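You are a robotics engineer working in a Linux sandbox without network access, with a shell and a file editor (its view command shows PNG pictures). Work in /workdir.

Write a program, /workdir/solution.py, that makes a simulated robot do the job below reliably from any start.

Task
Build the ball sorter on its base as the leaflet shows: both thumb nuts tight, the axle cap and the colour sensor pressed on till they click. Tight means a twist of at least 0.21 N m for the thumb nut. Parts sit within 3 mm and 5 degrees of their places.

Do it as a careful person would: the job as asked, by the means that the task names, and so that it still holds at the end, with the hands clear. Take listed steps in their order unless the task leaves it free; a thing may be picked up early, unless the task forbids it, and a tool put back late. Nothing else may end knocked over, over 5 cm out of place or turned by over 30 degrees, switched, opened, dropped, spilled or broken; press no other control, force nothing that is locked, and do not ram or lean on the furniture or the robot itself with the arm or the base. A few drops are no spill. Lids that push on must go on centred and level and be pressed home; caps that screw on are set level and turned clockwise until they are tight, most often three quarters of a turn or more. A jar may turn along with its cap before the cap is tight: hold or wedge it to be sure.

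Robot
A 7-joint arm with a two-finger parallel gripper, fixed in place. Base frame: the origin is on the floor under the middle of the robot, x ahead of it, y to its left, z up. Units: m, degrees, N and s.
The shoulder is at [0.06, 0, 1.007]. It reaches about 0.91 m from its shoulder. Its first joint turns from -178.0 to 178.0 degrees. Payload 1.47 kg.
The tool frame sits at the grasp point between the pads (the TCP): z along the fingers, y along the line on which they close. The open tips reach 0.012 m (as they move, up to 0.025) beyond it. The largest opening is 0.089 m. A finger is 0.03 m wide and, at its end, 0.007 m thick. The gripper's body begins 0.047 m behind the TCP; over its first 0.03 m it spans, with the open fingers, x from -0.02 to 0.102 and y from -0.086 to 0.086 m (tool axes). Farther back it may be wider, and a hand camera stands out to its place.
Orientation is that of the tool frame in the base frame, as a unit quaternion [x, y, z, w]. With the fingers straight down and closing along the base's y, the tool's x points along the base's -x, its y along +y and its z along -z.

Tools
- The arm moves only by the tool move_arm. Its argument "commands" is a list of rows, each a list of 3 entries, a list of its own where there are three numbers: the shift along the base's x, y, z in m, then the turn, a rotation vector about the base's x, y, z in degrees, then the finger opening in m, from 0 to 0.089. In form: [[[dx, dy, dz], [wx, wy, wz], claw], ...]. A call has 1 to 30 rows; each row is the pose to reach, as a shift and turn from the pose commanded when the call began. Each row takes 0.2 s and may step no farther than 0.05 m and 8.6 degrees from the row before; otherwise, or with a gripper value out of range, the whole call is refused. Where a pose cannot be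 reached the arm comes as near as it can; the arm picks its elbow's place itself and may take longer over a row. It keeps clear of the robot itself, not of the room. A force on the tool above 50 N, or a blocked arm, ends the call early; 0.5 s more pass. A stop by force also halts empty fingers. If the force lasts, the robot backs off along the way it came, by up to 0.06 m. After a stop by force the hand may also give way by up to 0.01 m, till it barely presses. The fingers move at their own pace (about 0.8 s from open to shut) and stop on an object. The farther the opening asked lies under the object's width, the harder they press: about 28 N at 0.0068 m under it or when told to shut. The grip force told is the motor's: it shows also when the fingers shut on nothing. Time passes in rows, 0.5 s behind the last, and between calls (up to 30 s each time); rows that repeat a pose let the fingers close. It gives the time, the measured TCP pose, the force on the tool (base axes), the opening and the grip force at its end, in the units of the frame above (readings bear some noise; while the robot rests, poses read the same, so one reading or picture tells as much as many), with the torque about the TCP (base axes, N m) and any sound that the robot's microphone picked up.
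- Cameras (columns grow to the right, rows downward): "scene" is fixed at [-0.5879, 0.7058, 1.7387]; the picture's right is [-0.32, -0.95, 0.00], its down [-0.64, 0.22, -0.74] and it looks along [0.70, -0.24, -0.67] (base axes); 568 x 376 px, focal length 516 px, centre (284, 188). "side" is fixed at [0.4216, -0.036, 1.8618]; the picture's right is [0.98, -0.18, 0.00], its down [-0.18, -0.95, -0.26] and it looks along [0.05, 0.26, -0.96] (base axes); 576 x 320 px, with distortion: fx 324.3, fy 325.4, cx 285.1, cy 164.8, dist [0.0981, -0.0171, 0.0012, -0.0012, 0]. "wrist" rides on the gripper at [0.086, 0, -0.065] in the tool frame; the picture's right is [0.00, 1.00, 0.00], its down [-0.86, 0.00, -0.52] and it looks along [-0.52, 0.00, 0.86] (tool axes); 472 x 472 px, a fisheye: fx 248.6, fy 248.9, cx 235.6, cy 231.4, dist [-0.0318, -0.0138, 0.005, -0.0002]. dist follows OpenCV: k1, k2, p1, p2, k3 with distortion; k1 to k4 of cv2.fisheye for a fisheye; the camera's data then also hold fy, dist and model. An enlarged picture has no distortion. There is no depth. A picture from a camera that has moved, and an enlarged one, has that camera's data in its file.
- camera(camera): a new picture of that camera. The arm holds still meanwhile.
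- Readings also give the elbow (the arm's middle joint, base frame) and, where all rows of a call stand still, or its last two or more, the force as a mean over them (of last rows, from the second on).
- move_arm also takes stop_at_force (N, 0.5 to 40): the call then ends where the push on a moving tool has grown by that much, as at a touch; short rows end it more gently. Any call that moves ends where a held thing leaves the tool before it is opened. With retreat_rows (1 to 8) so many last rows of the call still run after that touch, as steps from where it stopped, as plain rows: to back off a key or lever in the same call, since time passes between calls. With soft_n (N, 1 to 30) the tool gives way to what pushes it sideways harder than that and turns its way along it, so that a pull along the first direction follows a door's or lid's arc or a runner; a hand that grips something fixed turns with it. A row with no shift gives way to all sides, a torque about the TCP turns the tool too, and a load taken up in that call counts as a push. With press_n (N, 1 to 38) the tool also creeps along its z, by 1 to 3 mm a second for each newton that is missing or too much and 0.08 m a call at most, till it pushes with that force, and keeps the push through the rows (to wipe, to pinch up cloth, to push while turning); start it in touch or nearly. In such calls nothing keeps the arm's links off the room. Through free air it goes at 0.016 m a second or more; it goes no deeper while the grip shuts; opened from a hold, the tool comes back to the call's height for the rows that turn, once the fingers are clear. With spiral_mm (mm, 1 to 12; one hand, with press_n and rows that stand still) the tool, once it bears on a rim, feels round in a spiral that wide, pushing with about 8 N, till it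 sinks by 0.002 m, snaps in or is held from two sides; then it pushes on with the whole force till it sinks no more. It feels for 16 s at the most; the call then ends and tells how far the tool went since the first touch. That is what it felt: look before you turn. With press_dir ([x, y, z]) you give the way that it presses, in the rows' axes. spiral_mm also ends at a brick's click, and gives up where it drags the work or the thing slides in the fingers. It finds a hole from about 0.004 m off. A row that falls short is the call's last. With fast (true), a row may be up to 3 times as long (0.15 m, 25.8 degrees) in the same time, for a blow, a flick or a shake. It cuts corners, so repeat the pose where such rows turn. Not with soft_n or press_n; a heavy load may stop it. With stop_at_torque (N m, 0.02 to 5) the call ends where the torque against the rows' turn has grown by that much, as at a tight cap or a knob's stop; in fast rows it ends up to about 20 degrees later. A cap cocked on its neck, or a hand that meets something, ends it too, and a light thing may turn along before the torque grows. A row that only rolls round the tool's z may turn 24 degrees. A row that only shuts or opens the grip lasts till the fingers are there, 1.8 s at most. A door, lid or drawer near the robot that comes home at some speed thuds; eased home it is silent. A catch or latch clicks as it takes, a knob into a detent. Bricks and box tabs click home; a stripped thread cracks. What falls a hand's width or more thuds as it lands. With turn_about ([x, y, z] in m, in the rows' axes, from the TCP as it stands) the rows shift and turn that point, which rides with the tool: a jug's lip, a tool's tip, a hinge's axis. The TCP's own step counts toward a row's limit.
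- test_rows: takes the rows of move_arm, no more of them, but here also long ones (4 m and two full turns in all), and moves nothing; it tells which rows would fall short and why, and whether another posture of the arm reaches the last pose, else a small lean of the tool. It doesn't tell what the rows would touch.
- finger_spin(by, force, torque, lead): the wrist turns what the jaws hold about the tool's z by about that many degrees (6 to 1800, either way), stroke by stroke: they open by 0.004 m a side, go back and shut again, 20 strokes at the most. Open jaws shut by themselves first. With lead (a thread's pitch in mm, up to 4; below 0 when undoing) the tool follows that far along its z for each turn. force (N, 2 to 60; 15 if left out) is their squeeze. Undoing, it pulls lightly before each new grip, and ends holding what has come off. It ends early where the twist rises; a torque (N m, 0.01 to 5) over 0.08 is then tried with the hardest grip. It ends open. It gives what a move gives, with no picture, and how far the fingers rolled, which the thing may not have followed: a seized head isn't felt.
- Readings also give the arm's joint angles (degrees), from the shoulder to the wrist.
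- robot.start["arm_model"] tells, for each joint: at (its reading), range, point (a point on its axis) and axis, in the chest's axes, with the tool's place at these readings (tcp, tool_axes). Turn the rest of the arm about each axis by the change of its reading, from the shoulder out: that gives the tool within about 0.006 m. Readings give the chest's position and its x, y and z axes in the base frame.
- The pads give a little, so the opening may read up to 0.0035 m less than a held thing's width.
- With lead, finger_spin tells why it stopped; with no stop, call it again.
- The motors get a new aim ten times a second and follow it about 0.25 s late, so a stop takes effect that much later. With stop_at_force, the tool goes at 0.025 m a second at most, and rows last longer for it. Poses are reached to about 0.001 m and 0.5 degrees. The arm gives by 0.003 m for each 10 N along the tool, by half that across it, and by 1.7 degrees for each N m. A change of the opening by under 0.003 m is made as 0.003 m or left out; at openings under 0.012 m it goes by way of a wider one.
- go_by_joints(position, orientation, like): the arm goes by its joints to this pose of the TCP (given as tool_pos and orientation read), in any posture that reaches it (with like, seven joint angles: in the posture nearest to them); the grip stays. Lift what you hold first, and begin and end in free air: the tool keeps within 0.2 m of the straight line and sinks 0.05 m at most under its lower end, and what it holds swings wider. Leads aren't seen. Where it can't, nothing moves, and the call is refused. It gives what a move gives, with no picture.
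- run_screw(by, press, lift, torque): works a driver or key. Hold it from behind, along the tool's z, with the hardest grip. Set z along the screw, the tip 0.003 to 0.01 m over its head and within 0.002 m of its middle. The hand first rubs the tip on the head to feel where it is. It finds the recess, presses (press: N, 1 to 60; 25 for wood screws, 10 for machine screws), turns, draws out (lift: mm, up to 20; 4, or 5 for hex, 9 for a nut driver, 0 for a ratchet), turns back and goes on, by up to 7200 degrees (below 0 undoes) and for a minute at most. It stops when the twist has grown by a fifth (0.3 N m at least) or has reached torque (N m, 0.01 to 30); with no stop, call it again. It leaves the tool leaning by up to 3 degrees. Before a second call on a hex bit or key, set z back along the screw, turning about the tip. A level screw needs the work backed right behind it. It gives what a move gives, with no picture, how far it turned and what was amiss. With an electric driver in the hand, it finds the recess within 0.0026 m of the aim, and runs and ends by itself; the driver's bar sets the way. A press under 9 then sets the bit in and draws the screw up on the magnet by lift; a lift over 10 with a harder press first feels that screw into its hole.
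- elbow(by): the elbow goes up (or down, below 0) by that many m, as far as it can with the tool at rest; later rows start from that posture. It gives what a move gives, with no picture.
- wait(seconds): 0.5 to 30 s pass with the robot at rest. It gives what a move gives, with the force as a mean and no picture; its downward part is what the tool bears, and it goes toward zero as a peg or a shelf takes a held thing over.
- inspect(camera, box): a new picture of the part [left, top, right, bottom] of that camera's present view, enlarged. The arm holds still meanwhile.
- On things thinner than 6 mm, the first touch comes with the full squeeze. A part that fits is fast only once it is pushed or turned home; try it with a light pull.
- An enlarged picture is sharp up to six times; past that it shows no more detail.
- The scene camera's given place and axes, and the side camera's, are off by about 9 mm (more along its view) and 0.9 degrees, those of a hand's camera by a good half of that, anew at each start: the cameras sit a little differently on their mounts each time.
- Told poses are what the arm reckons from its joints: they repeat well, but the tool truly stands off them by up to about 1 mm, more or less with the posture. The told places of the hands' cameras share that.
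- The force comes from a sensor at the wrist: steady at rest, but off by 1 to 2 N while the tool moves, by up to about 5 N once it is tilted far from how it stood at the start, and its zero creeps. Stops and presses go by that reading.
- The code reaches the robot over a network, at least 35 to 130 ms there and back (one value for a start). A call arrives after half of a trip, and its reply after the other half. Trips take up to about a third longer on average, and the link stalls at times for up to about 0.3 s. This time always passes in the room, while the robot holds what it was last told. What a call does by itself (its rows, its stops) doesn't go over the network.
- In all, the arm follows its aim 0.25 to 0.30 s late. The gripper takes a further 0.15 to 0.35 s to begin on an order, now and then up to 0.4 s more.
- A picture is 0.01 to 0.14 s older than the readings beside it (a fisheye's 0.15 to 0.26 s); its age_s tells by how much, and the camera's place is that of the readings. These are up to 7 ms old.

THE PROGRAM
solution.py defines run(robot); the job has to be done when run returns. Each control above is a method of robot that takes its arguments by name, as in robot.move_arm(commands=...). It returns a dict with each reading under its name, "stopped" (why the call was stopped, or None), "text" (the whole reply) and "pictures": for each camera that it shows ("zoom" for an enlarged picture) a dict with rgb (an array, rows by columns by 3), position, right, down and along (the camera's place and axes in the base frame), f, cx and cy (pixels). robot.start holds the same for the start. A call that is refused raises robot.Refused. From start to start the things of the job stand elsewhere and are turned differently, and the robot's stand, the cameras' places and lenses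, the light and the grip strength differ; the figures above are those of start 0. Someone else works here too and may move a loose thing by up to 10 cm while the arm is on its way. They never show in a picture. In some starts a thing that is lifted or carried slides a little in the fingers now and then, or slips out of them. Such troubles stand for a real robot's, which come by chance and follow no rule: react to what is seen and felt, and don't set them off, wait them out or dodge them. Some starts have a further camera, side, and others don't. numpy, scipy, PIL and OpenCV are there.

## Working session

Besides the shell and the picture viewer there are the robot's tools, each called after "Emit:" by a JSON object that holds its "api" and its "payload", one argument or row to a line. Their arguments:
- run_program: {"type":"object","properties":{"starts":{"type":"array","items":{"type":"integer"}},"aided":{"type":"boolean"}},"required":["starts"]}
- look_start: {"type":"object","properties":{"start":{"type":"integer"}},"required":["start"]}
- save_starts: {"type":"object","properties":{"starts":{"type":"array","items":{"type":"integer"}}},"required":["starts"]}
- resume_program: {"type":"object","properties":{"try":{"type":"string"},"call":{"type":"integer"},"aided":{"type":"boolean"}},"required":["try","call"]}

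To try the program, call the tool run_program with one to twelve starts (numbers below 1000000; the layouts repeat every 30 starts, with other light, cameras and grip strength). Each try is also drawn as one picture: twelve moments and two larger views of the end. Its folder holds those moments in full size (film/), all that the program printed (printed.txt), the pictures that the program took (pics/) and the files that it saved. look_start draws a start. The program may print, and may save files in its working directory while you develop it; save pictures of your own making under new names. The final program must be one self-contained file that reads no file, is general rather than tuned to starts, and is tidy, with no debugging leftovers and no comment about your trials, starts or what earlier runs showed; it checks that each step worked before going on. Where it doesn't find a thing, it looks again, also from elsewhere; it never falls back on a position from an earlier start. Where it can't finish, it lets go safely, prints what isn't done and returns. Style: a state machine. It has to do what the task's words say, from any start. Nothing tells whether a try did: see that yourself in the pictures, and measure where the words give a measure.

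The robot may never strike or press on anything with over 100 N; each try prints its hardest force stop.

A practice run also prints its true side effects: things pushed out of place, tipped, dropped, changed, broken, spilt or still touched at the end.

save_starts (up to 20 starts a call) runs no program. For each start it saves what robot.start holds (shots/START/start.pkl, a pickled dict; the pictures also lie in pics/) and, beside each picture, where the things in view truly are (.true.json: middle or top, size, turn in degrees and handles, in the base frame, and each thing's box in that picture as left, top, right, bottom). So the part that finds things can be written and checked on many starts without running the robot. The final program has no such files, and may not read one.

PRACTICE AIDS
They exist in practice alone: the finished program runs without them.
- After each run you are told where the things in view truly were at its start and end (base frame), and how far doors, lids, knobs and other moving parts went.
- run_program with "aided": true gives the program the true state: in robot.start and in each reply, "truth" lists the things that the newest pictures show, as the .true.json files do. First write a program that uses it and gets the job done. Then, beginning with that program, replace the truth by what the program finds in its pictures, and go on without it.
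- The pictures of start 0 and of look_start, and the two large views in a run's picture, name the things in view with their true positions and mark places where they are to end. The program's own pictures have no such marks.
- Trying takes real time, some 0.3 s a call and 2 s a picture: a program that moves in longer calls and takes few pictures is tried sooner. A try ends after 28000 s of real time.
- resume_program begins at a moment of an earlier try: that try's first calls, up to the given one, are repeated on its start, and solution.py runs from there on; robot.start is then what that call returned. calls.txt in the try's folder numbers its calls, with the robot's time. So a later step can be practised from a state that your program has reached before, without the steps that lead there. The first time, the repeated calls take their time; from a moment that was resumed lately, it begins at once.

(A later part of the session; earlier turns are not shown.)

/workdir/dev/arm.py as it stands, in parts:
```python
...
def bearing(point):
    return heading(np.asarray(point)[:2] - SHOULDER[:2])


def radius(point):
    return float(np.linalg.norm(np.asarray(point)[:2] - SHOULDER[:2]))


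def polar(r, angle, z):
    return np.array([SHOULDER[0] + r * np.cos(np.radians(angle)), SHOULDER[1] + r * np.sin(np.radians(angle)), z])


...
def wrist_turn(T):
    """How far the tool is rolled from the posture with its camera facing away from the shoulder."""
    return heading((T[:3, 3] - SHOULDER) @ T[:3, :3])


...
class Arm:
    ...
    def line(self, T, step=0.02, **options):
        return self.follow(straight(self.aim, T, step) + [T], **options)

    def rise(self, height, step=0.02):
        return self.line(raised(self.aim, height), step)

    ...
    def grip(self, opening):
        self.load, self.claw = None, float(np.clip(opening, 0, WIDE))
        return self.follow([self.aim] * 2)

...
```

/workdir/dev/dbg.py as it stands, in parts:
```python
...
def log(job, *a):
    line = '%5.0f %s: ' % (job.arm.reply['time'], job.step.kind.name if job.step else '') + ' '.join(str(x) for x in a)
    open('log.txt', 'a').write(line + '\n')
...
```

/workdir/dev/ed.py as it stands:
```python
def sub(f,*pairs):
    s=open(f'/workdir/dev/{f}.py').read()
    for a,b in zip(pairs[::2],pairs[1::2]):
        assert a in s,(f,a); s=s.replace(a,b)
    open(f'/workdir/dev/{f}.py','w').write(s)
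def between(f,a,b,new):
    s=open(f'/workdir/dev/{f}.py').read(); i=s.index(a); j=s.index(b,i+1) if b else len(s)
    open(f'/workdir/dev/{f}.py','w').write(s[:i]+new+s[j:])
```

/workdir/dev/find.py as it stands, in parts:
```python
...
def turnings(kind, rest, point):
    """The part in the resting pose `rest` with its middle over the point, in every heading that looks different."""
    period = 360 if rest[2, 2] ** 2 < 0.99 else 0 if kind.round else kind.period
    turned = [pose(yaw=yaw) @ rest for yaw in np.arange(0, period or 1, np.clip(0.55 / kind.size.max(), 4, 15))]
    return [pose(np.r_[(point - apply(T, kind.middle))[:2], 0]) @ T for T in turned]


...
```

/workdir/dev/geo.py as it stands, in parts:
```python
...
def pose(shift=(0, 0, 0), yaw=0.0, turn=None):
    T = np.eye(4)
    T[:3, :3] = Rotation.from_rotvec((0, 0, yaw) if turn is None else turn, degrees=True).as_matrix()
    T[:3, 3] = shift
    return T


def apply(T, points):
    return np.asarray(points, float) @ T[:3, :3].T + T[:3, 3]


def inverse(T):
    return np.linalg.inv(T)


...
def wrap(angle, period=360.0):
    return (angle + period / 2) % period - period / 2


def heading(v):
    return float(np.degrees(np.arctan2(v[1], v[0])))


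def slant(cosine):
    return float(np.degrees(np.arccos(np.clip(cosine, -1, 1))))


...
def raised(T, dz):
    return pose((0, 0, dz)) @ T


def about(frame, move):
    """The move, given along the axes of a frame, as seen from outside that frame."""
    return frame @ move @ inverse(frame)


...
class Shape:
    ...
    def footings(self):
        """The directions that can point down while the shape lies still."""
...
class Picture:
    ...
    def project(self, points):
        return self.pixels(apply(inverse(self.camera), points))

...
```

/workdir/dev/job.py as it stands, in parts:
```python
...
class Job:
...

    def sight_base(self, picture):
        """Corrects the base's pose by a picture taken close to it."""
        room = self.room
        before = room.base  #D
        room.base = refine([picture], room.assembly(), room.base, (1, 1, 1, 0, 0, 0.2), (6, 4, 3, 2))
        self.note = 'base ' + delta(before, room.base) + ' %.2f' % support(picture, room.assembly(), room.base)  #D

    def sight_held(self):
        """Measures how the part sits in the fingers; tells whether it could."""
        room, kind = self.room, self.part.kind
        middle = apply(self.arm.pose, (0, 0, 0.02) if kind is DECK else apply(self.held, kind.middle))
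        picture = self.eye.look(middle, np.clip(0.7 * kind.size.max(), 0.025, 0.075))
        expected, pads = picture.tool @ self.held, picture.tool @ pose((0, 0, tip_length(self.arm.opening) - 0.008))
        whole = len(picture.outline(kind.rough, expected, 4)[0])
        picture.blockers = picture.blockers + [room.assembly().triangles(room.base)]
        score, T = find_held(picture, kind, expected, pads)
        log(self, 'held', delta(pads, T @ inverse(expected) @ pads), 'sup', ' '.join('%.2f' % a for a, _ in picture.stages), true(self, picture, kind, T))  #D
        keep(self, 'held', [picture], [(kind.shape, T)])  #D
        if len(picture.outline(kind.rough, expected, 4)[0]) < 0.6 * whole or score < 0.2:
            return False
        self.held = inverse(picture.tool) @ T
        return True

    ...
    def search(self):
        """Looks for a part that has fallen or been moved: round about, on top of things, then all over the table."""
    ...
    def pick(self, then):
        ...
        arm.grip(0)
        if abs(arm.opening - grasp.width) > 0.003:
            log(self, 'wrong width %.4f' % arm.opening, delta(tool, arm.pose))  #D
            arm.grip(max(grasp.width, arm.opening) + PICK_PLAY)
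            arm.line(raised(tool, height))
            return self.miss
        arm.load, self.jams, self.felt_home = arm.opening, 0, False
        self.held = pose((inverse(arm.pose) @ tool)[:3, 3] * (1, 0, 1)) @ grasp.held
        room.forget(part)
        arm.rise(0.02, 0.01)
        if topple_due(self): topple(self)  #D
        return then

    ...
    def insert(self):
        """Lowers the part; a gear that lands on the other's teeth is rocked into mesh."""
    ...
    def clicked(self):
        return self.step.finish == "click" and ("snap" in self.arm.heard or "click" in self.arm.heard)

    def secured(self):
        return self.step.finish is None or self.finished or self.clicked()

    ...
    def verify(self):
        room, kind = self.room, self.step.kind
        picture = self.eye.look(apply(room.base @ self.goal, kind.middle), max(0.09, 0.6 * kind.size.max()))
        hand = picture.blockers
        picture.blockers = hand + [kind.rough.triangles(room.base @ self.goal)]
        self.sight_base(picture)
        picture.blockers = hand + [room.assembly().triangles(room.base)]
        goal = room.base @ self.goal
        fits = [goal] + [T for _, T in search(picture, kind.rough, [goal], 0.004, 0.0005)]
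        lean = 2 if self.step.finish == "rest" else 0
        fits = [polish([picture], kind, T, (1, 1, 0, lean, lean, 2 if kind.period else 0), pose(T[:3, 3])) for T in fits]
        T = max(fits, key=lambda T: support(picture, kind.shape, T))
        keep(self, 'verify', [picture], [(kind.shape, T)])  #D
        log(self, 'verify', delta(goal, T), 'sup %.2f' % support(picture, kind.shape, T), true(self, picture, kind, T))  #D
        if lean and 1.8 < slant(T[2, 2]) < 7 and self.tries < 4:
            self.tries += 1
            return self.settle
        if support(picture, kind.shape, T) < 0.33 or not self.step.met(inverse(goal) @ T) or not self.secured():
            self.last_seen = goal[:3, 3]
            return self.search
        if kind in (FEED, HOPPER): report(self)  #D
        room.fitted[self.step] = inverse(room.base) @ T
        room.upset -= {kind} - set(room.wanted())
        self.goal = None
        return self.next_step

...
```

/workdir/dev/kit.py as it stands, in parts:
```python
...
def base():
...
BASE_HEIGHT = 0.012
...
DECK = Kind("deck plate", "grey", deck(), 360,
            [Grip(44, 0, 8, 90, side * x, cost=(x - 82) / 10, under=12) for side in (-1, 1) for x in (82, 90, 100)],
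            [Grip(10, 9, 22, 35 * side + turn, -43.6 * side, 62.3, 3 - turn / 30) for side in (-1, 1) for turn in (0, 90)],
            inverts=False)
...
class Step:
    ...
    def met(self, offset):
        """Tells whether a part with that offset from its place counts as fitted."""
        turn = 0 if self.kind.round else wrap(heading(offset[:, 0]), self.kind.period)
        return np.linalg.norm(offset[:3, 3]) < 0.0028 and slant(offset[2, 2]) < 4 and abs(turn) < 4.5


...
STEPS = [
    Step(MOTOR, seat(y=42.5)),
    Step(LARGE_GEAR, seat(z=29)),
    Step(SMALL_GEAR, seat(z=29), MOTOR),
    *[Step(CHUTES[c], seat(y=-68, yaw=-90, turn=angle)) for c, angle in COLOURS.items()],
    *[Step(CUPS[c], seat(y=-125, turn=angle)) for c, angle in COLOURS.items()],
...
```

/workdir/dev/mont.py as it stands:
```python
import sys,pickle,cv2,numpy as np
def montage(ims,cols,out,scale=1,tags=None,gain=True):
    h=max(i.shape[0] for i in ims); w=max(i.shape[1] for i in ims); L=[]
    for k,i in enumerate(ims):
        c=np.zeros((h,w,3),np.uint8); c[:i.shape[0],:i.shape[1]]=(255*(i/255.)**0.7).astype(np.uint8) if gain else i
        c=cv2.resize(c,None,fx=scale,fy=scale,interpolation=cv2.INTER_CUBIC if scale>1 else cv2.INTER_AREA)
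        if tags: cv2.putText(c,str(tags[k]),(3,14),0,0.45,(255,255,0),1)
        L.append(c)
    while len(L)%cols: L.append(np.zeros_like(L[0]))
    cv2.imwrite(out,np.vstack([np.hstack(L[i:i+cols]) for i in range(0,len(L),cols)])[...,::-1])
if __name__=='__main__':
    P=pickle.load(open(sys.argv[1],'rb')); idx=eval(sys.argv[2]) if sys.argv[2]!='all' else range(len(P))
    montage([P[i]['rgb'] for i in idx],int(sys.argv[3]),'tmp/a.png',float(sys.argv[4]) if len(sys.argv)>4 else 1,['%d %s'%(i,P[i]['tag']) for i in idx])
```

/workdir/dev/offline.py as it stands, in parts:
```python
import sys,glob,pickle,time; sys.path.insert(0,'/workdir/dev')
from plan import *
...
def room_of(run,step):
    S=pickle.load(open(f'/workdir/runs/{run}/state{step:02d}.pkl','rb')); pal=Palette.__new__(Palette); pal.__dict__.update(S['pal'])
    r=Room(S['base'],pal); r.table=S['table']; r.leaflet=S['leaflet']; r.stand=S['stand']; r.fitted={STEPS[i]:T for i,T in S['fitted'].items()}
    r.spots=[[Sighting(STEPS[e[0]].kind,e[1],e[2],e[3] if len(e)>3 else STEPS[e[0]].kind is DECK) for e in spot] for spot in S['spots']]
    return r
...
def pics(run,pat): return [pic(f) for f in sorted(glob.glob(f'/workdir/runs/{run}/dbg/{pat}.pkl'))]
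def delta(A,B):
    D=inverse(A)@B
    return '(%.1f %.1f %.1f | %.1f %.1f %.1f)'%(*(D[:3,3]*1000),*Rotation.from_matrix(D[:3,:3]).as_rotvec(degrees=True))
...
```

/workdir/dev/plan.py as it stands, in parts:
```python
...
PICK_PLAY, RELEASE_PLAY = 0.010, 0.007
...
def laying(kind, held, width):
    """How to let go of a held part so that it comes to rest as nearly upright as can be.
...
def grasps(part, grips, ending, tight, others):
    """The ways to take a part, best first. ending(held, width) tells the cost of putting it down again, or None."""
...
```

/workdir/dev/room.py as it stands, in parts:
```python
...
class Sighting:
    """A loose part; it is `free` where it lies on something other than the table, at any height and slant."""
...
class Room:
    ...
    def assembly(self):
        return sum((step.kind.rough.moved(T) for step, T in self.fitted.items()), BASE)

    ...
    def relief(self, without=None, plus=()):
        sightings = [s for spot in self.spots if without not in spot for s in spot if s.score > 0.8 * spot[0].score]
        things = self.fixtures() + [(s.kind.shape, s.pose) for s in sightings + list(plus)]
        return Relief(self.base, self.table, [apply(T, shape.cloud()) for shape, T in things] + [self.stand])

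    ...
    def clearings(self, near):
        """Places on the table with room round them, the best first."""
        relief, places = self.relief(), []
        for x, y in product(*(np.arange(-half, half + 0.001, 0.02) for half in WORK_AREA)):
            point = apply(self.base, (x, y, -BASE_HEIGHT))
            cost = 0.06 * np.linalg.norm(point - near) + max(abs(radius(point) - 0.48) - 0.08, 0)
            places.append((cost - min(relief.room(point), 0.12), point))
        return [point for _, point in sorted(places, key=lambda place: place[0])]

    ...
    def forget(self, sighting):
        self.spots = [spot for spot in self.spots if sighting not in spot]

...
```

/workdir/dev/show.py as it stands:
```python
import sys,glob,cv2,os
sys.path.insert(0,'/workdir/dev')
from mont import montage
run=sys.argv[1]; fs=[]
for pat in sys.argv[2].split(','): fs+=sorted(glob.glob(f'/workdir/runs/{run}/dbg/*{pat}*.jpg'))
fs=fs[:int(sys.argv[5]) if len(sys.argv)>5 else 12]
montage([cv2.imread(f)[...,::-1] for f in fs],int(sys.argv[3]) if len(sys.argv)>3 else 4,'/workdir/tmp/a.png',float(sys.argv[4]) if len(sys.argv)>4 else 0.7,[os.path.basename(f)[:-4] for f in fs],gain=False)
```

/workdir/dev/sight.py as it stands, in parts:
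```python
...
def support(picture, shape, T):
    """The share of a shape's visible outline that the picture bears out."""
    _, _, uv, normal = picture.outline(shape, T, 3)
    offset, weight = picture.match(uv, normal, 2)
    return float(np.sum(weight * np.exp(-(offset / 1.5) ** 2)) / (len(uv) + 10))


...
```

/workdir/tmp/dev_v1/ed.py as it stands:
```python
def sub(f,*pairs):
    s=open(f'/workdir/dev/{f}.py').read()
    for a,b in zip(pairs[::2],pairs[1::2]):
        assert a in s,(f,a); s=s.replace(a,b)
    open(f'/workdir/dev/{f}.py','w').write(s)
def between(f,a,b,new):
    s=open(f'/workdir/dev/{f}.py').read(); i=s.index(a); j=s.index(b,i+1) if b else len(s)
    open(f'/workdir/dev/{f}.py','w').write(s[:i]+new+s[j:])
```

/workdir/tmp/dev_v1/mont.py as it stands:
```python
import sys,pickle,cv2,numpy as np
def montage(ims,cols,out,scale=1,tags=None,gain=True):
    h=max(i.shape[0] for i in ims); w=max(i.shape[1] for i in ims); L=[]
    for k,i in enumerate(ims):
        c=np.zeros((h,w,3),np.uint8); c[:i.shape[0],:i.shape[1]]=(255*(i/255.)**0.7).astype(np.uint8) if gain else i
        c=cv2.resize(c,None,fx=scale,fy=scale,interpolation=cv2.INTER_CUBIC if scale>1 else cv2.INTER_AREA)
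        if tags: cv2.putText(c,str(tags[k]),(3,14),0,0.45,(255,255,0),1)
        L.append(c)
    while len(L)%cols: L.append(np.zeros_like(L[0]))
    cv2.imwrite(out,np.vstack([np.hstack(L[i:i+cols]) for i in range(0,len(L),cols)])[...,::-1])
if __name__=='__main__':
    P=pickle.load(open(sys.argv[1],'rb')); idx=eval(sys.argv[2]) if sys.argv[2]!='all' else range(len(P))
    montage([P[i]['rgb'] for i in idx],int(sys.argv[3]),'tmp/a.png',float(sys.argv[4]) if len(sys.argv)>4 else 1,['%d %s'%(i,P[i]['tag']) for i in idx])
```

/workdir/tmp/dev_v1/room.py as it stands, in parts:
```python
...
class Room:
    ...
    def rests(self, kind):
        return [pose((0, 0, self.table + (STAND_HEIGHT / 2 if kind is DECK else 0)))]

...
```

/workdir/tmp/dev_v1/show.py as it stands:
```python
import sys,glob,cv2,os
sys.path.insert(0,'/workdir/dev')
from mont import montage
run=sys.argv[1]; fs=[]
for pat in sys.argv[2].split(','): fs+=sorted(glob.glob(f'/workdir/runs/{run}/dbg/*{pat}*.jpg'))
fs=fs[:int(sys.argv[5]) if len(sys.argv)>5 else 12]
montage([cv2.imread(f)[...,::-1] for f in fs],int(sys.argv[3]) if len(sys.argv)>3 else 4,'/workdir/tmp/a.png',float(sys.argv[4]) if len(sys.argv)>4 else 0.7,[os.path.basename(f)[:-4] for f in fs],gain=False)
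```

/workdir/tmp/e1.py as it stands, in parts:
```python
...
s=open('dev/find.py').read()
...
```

```bash
cd /workdir && cat > tmp/e45.py <<'E'
import sys; sys.path.insert(0,'/workdir/dev')
from ed import *
between('job','    def sight_base(','    def sight_held(','''    def sight_base(self, picture):
        """Corrects the base's pose by a picture taken close to it."""
        room, shape = self.room, self.room.assembly()
        before = room.base  #D
        level = raised(room.base, room.table + BASE_HEIGHT - room.base[2, 3])
        fit = partial(refine, [picture], shape, spread=(1, 1, 1, 0, 0, 0.2), reaches=(6, 4, 3, 2))
        room.base = fit(level)
        score = support(picture, shape, room.base)
        if score < 0.62:
            turned = [about(pose(self.arm.pose[:3, 3]), pose(yaw=yaw)) @ level for yaw in range(-3, 4)]
            farther = [fit(T) for _, T in search(picture, shape, turned, 0.012, 0.0006)[:1]]
            room.base = next((T for T in farther if support(picture, shape, T) > max(score + 0.06, 0.5)), room.base)
        self.note = 'base ' + delta(before, room.base) + ' %.2f %.2f' % (score, support(picture, shape, room.base))  #D

''')
sub('room','''            point = apply(self.base, (x, y, -BASE_HEIGHT))
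''','''            point = np.r_[apply(self.base, (x, y, 0))[:2], self.table]
''')
sub('job','''        room.forget(part)
        arm.rise(0.02, 0.01)
''','''        if arm.line(raised(arm.aim, 0.02), 0.005, stop_at_force=min(7 + 4 * len(self.failed_grasps), 20)):
            log(self, 'stuck', arm.reply['stopped'], delta(tool, arm.pose))  #D
            arm.line(tool, 0.005, stop_at_force=6)
            arm.grip(grasp.width + RELEASE_PLAY)
            arm.line(raised(tool, height))
            return self.miss
        room.forget(part)
''',
'''        if support(picture, kind.shape, T) < 0.33 or not self.step.met(inverse(goal) @ T) or not self.secured():
            self.last_seen = goal[:3, 3]
''','''        in_place = support(picture, kind.shape, T) > 0.33 and self.step.met(inverse(goal) @ T)
        if not (in_place and self.secured() or self.clicked()):
            self.last_seen = goal[:3, 3]
''',
'''        room.fitted[self.step] = inverse(room.base) @ T
        room.upset -=''','''        room.fitted[self.step] = inverse(room.base) @ T if in_place else self.goal
        room.upset -=''')
E
python3 tmp/e45.py; grep motor runs/034_start30/log.txt | cut -c1-150 | sed -n 4,16p; cat > tmp/g1.py <<'E'
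import sys; sys.path.insert(0,'/workdir/dev')
from offline import *
run,step,pat,kind=sys.argv[1],int(sys.argv[2]),sys.argv[3],STEPS[int(sys.argv[2])].kind
r=room_of(run,step); P=pics(run,pat); p=P[-1]; r.base=p.info['base']
T=min(p.info['poses'],key=lambda T:np.linalg.norm(p.project(apply(T,kind.middle))-p.size/2))
part=Sighting(kind,T,0.7,True); r.spots=[sp for sp in r.spots if sp[0].kind is not kind]+[[part]]
rel=(r.relief(part,[part]),r.relief(part))
print('at',apply(inverse(r.base),part.middle).round(3),'axis',(T[:3,2]).round(2),'axis heading vs bearing',round(wrap(heading(T[:,2])-bearing(part.middle))),'r',round(radius(part.middle),2),'room',rel[1].room(part.middle))
G=grasps(part,[*kind.grips,*kind.spare],partial(laying,kind),*rel)
print(len(G))
for g in G[:6]: print('cost %.1f lean %.0f roll %.0f'%(g.cost,slant(-g.tool[2,2]),wrist_turn(g.tool)),'ends tilt %.0f'%slant((laying(kind,g.held,g.width)[1]@g.held)[2,2]))
E
python3 tmp/g1.py 034_start30 0 '*motor_locate'; python3 dev/show.py 034_start30 '02[0-9]*' 5 0.55 5
```

```text
  135 motor: pre (-0.4 0.2 0.0 | 0.0 0.0 -0.7) sup 0.65 J [43.4, 45.1, 4.0, 74.3, -3.3, 60.7, -3.1]
  148 motor: DROPPED at [0.046 0.073 0.061] None
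  157 motor: search [(array([0.601, 0.443, 0.756]), 90, False, 0.6)]
  182 motor: at [0.601 0.443 0.756] tilt 90  [('motor', 0.59)] TRUE d [-0.4, 1.3, 0.0] tilt 90
  182 motor: grasp motor move w 32 cost 20.4 lean 0 roll -130
  212 motor: pre (0.0 -0.1 0.1 | -0.3 0.0 0.0) sup 0.73 J [56.7, 63.2, -37.8, 52.9, 34.9, 73.0, 116.9]
  224 motor: laid motor tilt 90 lean 0 (-0.7 -0.2 -0.5 | 0.2 -0.1 0.0) 
  249 motor: at [0.569 0.188 0.756] tilt 90  [('motor', 0.63)] TRUE d [-0.2, 1.4, 0.0] tilt 90
  249 motor: grasp motor move w 32 cost 19.6 lean 0 roll -90
  249 motor: unwind [72.8, 32.3, -69.3, 110.3, 42.1, 63.6, 75.3]
  268 motor: pre (0.0 0.2 0.1 | -0.3 0.0 0.0) sup 0.64 J [18.9, 24.8, 1.3, 110.2, -0.9, 45.3, 91.1]
  278 motor: laid motor tilt 90 lean 0 (0.2 0.0 -0.3 | 0.1 -0.1 0.2) 
  304 motor: at [0.569 0.186 0.756] tilt 90  [('motor', 0.61)] TRUE d [-0.1, 1.6, 0.0] tilt 90
at [ 0.2   -0.03   0.004] axis [-0.35  0.94  0.  ] axis heading vs bearing 90 r 0.54 room 0.063942835
74
cost 19.6 lean 0 roll -90 ends tilt 90
cost 19.6 lean 0 roll -90 ends tilt 90
cost 19.6 lean 0 roll -90 ends tilt 90
cost 19.6 lean 0 roll -90 ends tilt 90
cost 21.0 lean 6 roll -86 ends tilt 92
cost 21.0 lean 6 roll -86 ends tilt 92
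```

View /workdir/tmp/a.png

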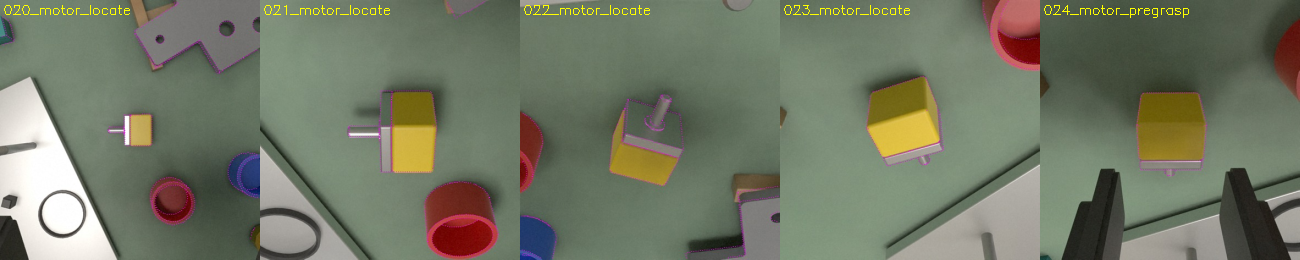

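```bash
cd /workdir && cat > tmp/g2.py <<'E'
import sys; sys.path.insert(0,'/workdir/dev')
from offline import *
r=room_of('033_start0',0); r.spots=[]; r.stand=np.zeros((0,3)); r.leaflet=None
r.fixtures=lambda: []
for kind in dict.fromkeys(s.kind for s in STEPS):
    if kind is DECK or kind.name.startswith(('green','blue')): continue
    for rest in kind.rests[1:]:
        out=[]
        for yaw in range(0,360,45):
            T=turnings(kind,raised(rest,r.table),polar(0.48,0,0))[0]; T=about(pose(polar(0.48,0,0)),pose(yaw=yaw))@T
            part=Sighting(kind,T,0.7); rel=(r.relief(None,[part]),r.relief())
            G=grasps(part,[*kind.grips,*kind.spare],partial(laying,kind),*rel)
            def end(g):
                U=laying(kind,g.held,g.width)[1]@g.held; f=kind.footings[np.argmin(kind.footings@U[2,:3])]; return slant(-f[2])
            out.append('%3.0f/%-2.0f'%(end(G[0]),G[0].cost)+('*%.0f/%.0f'%min((end(g),g.cost) for g in G) if min(end(g) for g in G)<end(G[0])-5 else '') if G else ' none ')
        print('%-14s %3.0f:'%(kind.name,slant(rest[2,2])),' '.join(out),flush=True)
E
OMP_NUM_THREADS=1 timeout 550 python3 tmp/g2.py
```

```text
motor           90:   0/7    0/7    0/7    0/9   90/19   0/9    0/7    0/7 
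large gear      90:   0/7    0/7    0/7    0/8   90/20   0/8    0/7    0/7 
large gear     122:  90/22  90/23  90/23  90/23  90/22  90/23  90/23  90/23
large gear     180:  90/27  90/27  90/27  90/27  90/27  90/27  90/27  90/27
small gear      90:   0/10   0/10   0/11   0/11  90/21   0/11   0/11   0/10
small gear     129:  90/23  90/23  90/23  90/23  90/23  90/23  90/23  90/23
small gear     180:  90/27  90/27  90/27  90/27  90/27  90/27  90/27  90/27
red chute       54:   0/3    0/3    0/3    0/4    0/6    0/4    0/3    0/3 
red chute       64:   0/3    0/3    0/4    0/4    0/8    0/4    0/4    0/3 
red chute       90:   0/10   0/10   0/10   0/12  90/19   0/12   0/10   0/10
red chute       90:   0/10   0/10   0/10   0/12  90/19   0/12   0/10   0/10
red chute      167:  90/29  90/28  90/27  90/28  90/29  90/28  90/28  90/28
red cup         90:   0/7    0/7    0/7    0/8   90/20   0/8    0/7    0/7 
red cup        180:  90/26  90/26  90/26  90/26  90/26  90/26  90/26  90/26
pillar          90:   0/7    0/7    0/7    0/8   90/20   0/8    0/7    0/7 
thumb nut       46:   0/3    0/4    0/4    0/4    0/5    0/4    0/4    0/4 
thumb nut       90:   0/8    0/8    0/8    0/9   47/15   0/9    0/8    0/8 
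thumb nut      180:  90/29  90/29  90/29  90/29  90/29  90/29  90/29  90/29
pocket disc    180:  none   none   none   none   none   none   none   none 
axle cap        90:   0/9    0/9    0/10   0/10  90/20   0/10   0/10   0/9 
axle cap       180:  90/28  90/28  90/28  90/28  90/28  90/28  90/28  90/28
sensor bracket  90:   0/8    0/8    0/8    0/9   90/20   0/9    0/8    0/8 
sensor bracket  90:   0/7    0/7    0/7    0/8   90/19   0/8    0/7    0/7 
sensor bracket  90:   0/7    0/7    0/7    0/8   90/19   0/8    0/7    0/7 
sensor bracket  90:   0/8    0/8    0/8    0/9   90/20   0/9    0/8    0/8 
sensor bracket 148:  90/22  90/22  90/22  90/22  90/25  90/22  90/22  90/22
colour sensor   90:   0/9    0/9    0/9    0/10  90/19   0/10   0/9    0/9 
```

```bash
cd /workdir && wc -l dev/*.py dev/head.txt && ls runs | tail -30
```

```text
   194 dev/arm.py
    23 dev/build.py
    97 dev/dbg.py
     8 dev/ed.py
   205 dev/find.py
   262 dev/geo.py
   582 dev/job.py
   193 dev/kit.py
    18 dev/load.py
    45 dev/measure.py
    13 dev/mont.py
    22 dev/offline.py
   163 dev/plan.py
   231 dev/room.py
     7 dev/show.py
   188 dev/sight.py
    14 dev/x1.py
    28 dev/x2.py
     9 dev/x3.py
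    22 dev/x4.py
    27 dev/x5.py
    22 dev/x6.py
    22 dev/x7.py
    68 dev/xlib.py
     1 dev/head.txt
  2464 total
030_start3
031_start17
032_start12
032_start14
032_start16
032_start20
032_start21
032_start25
032_start4
032_start5
032_start6
032_start8
033_start0
033_start1
033_start10
033_start15
033_start18
033_start2
033_start23
033_start26
033_start27
033_start28
033_start7
033_start9
034_start17
034_start29
034_start30
034_start33
034_start37
034_start40
```

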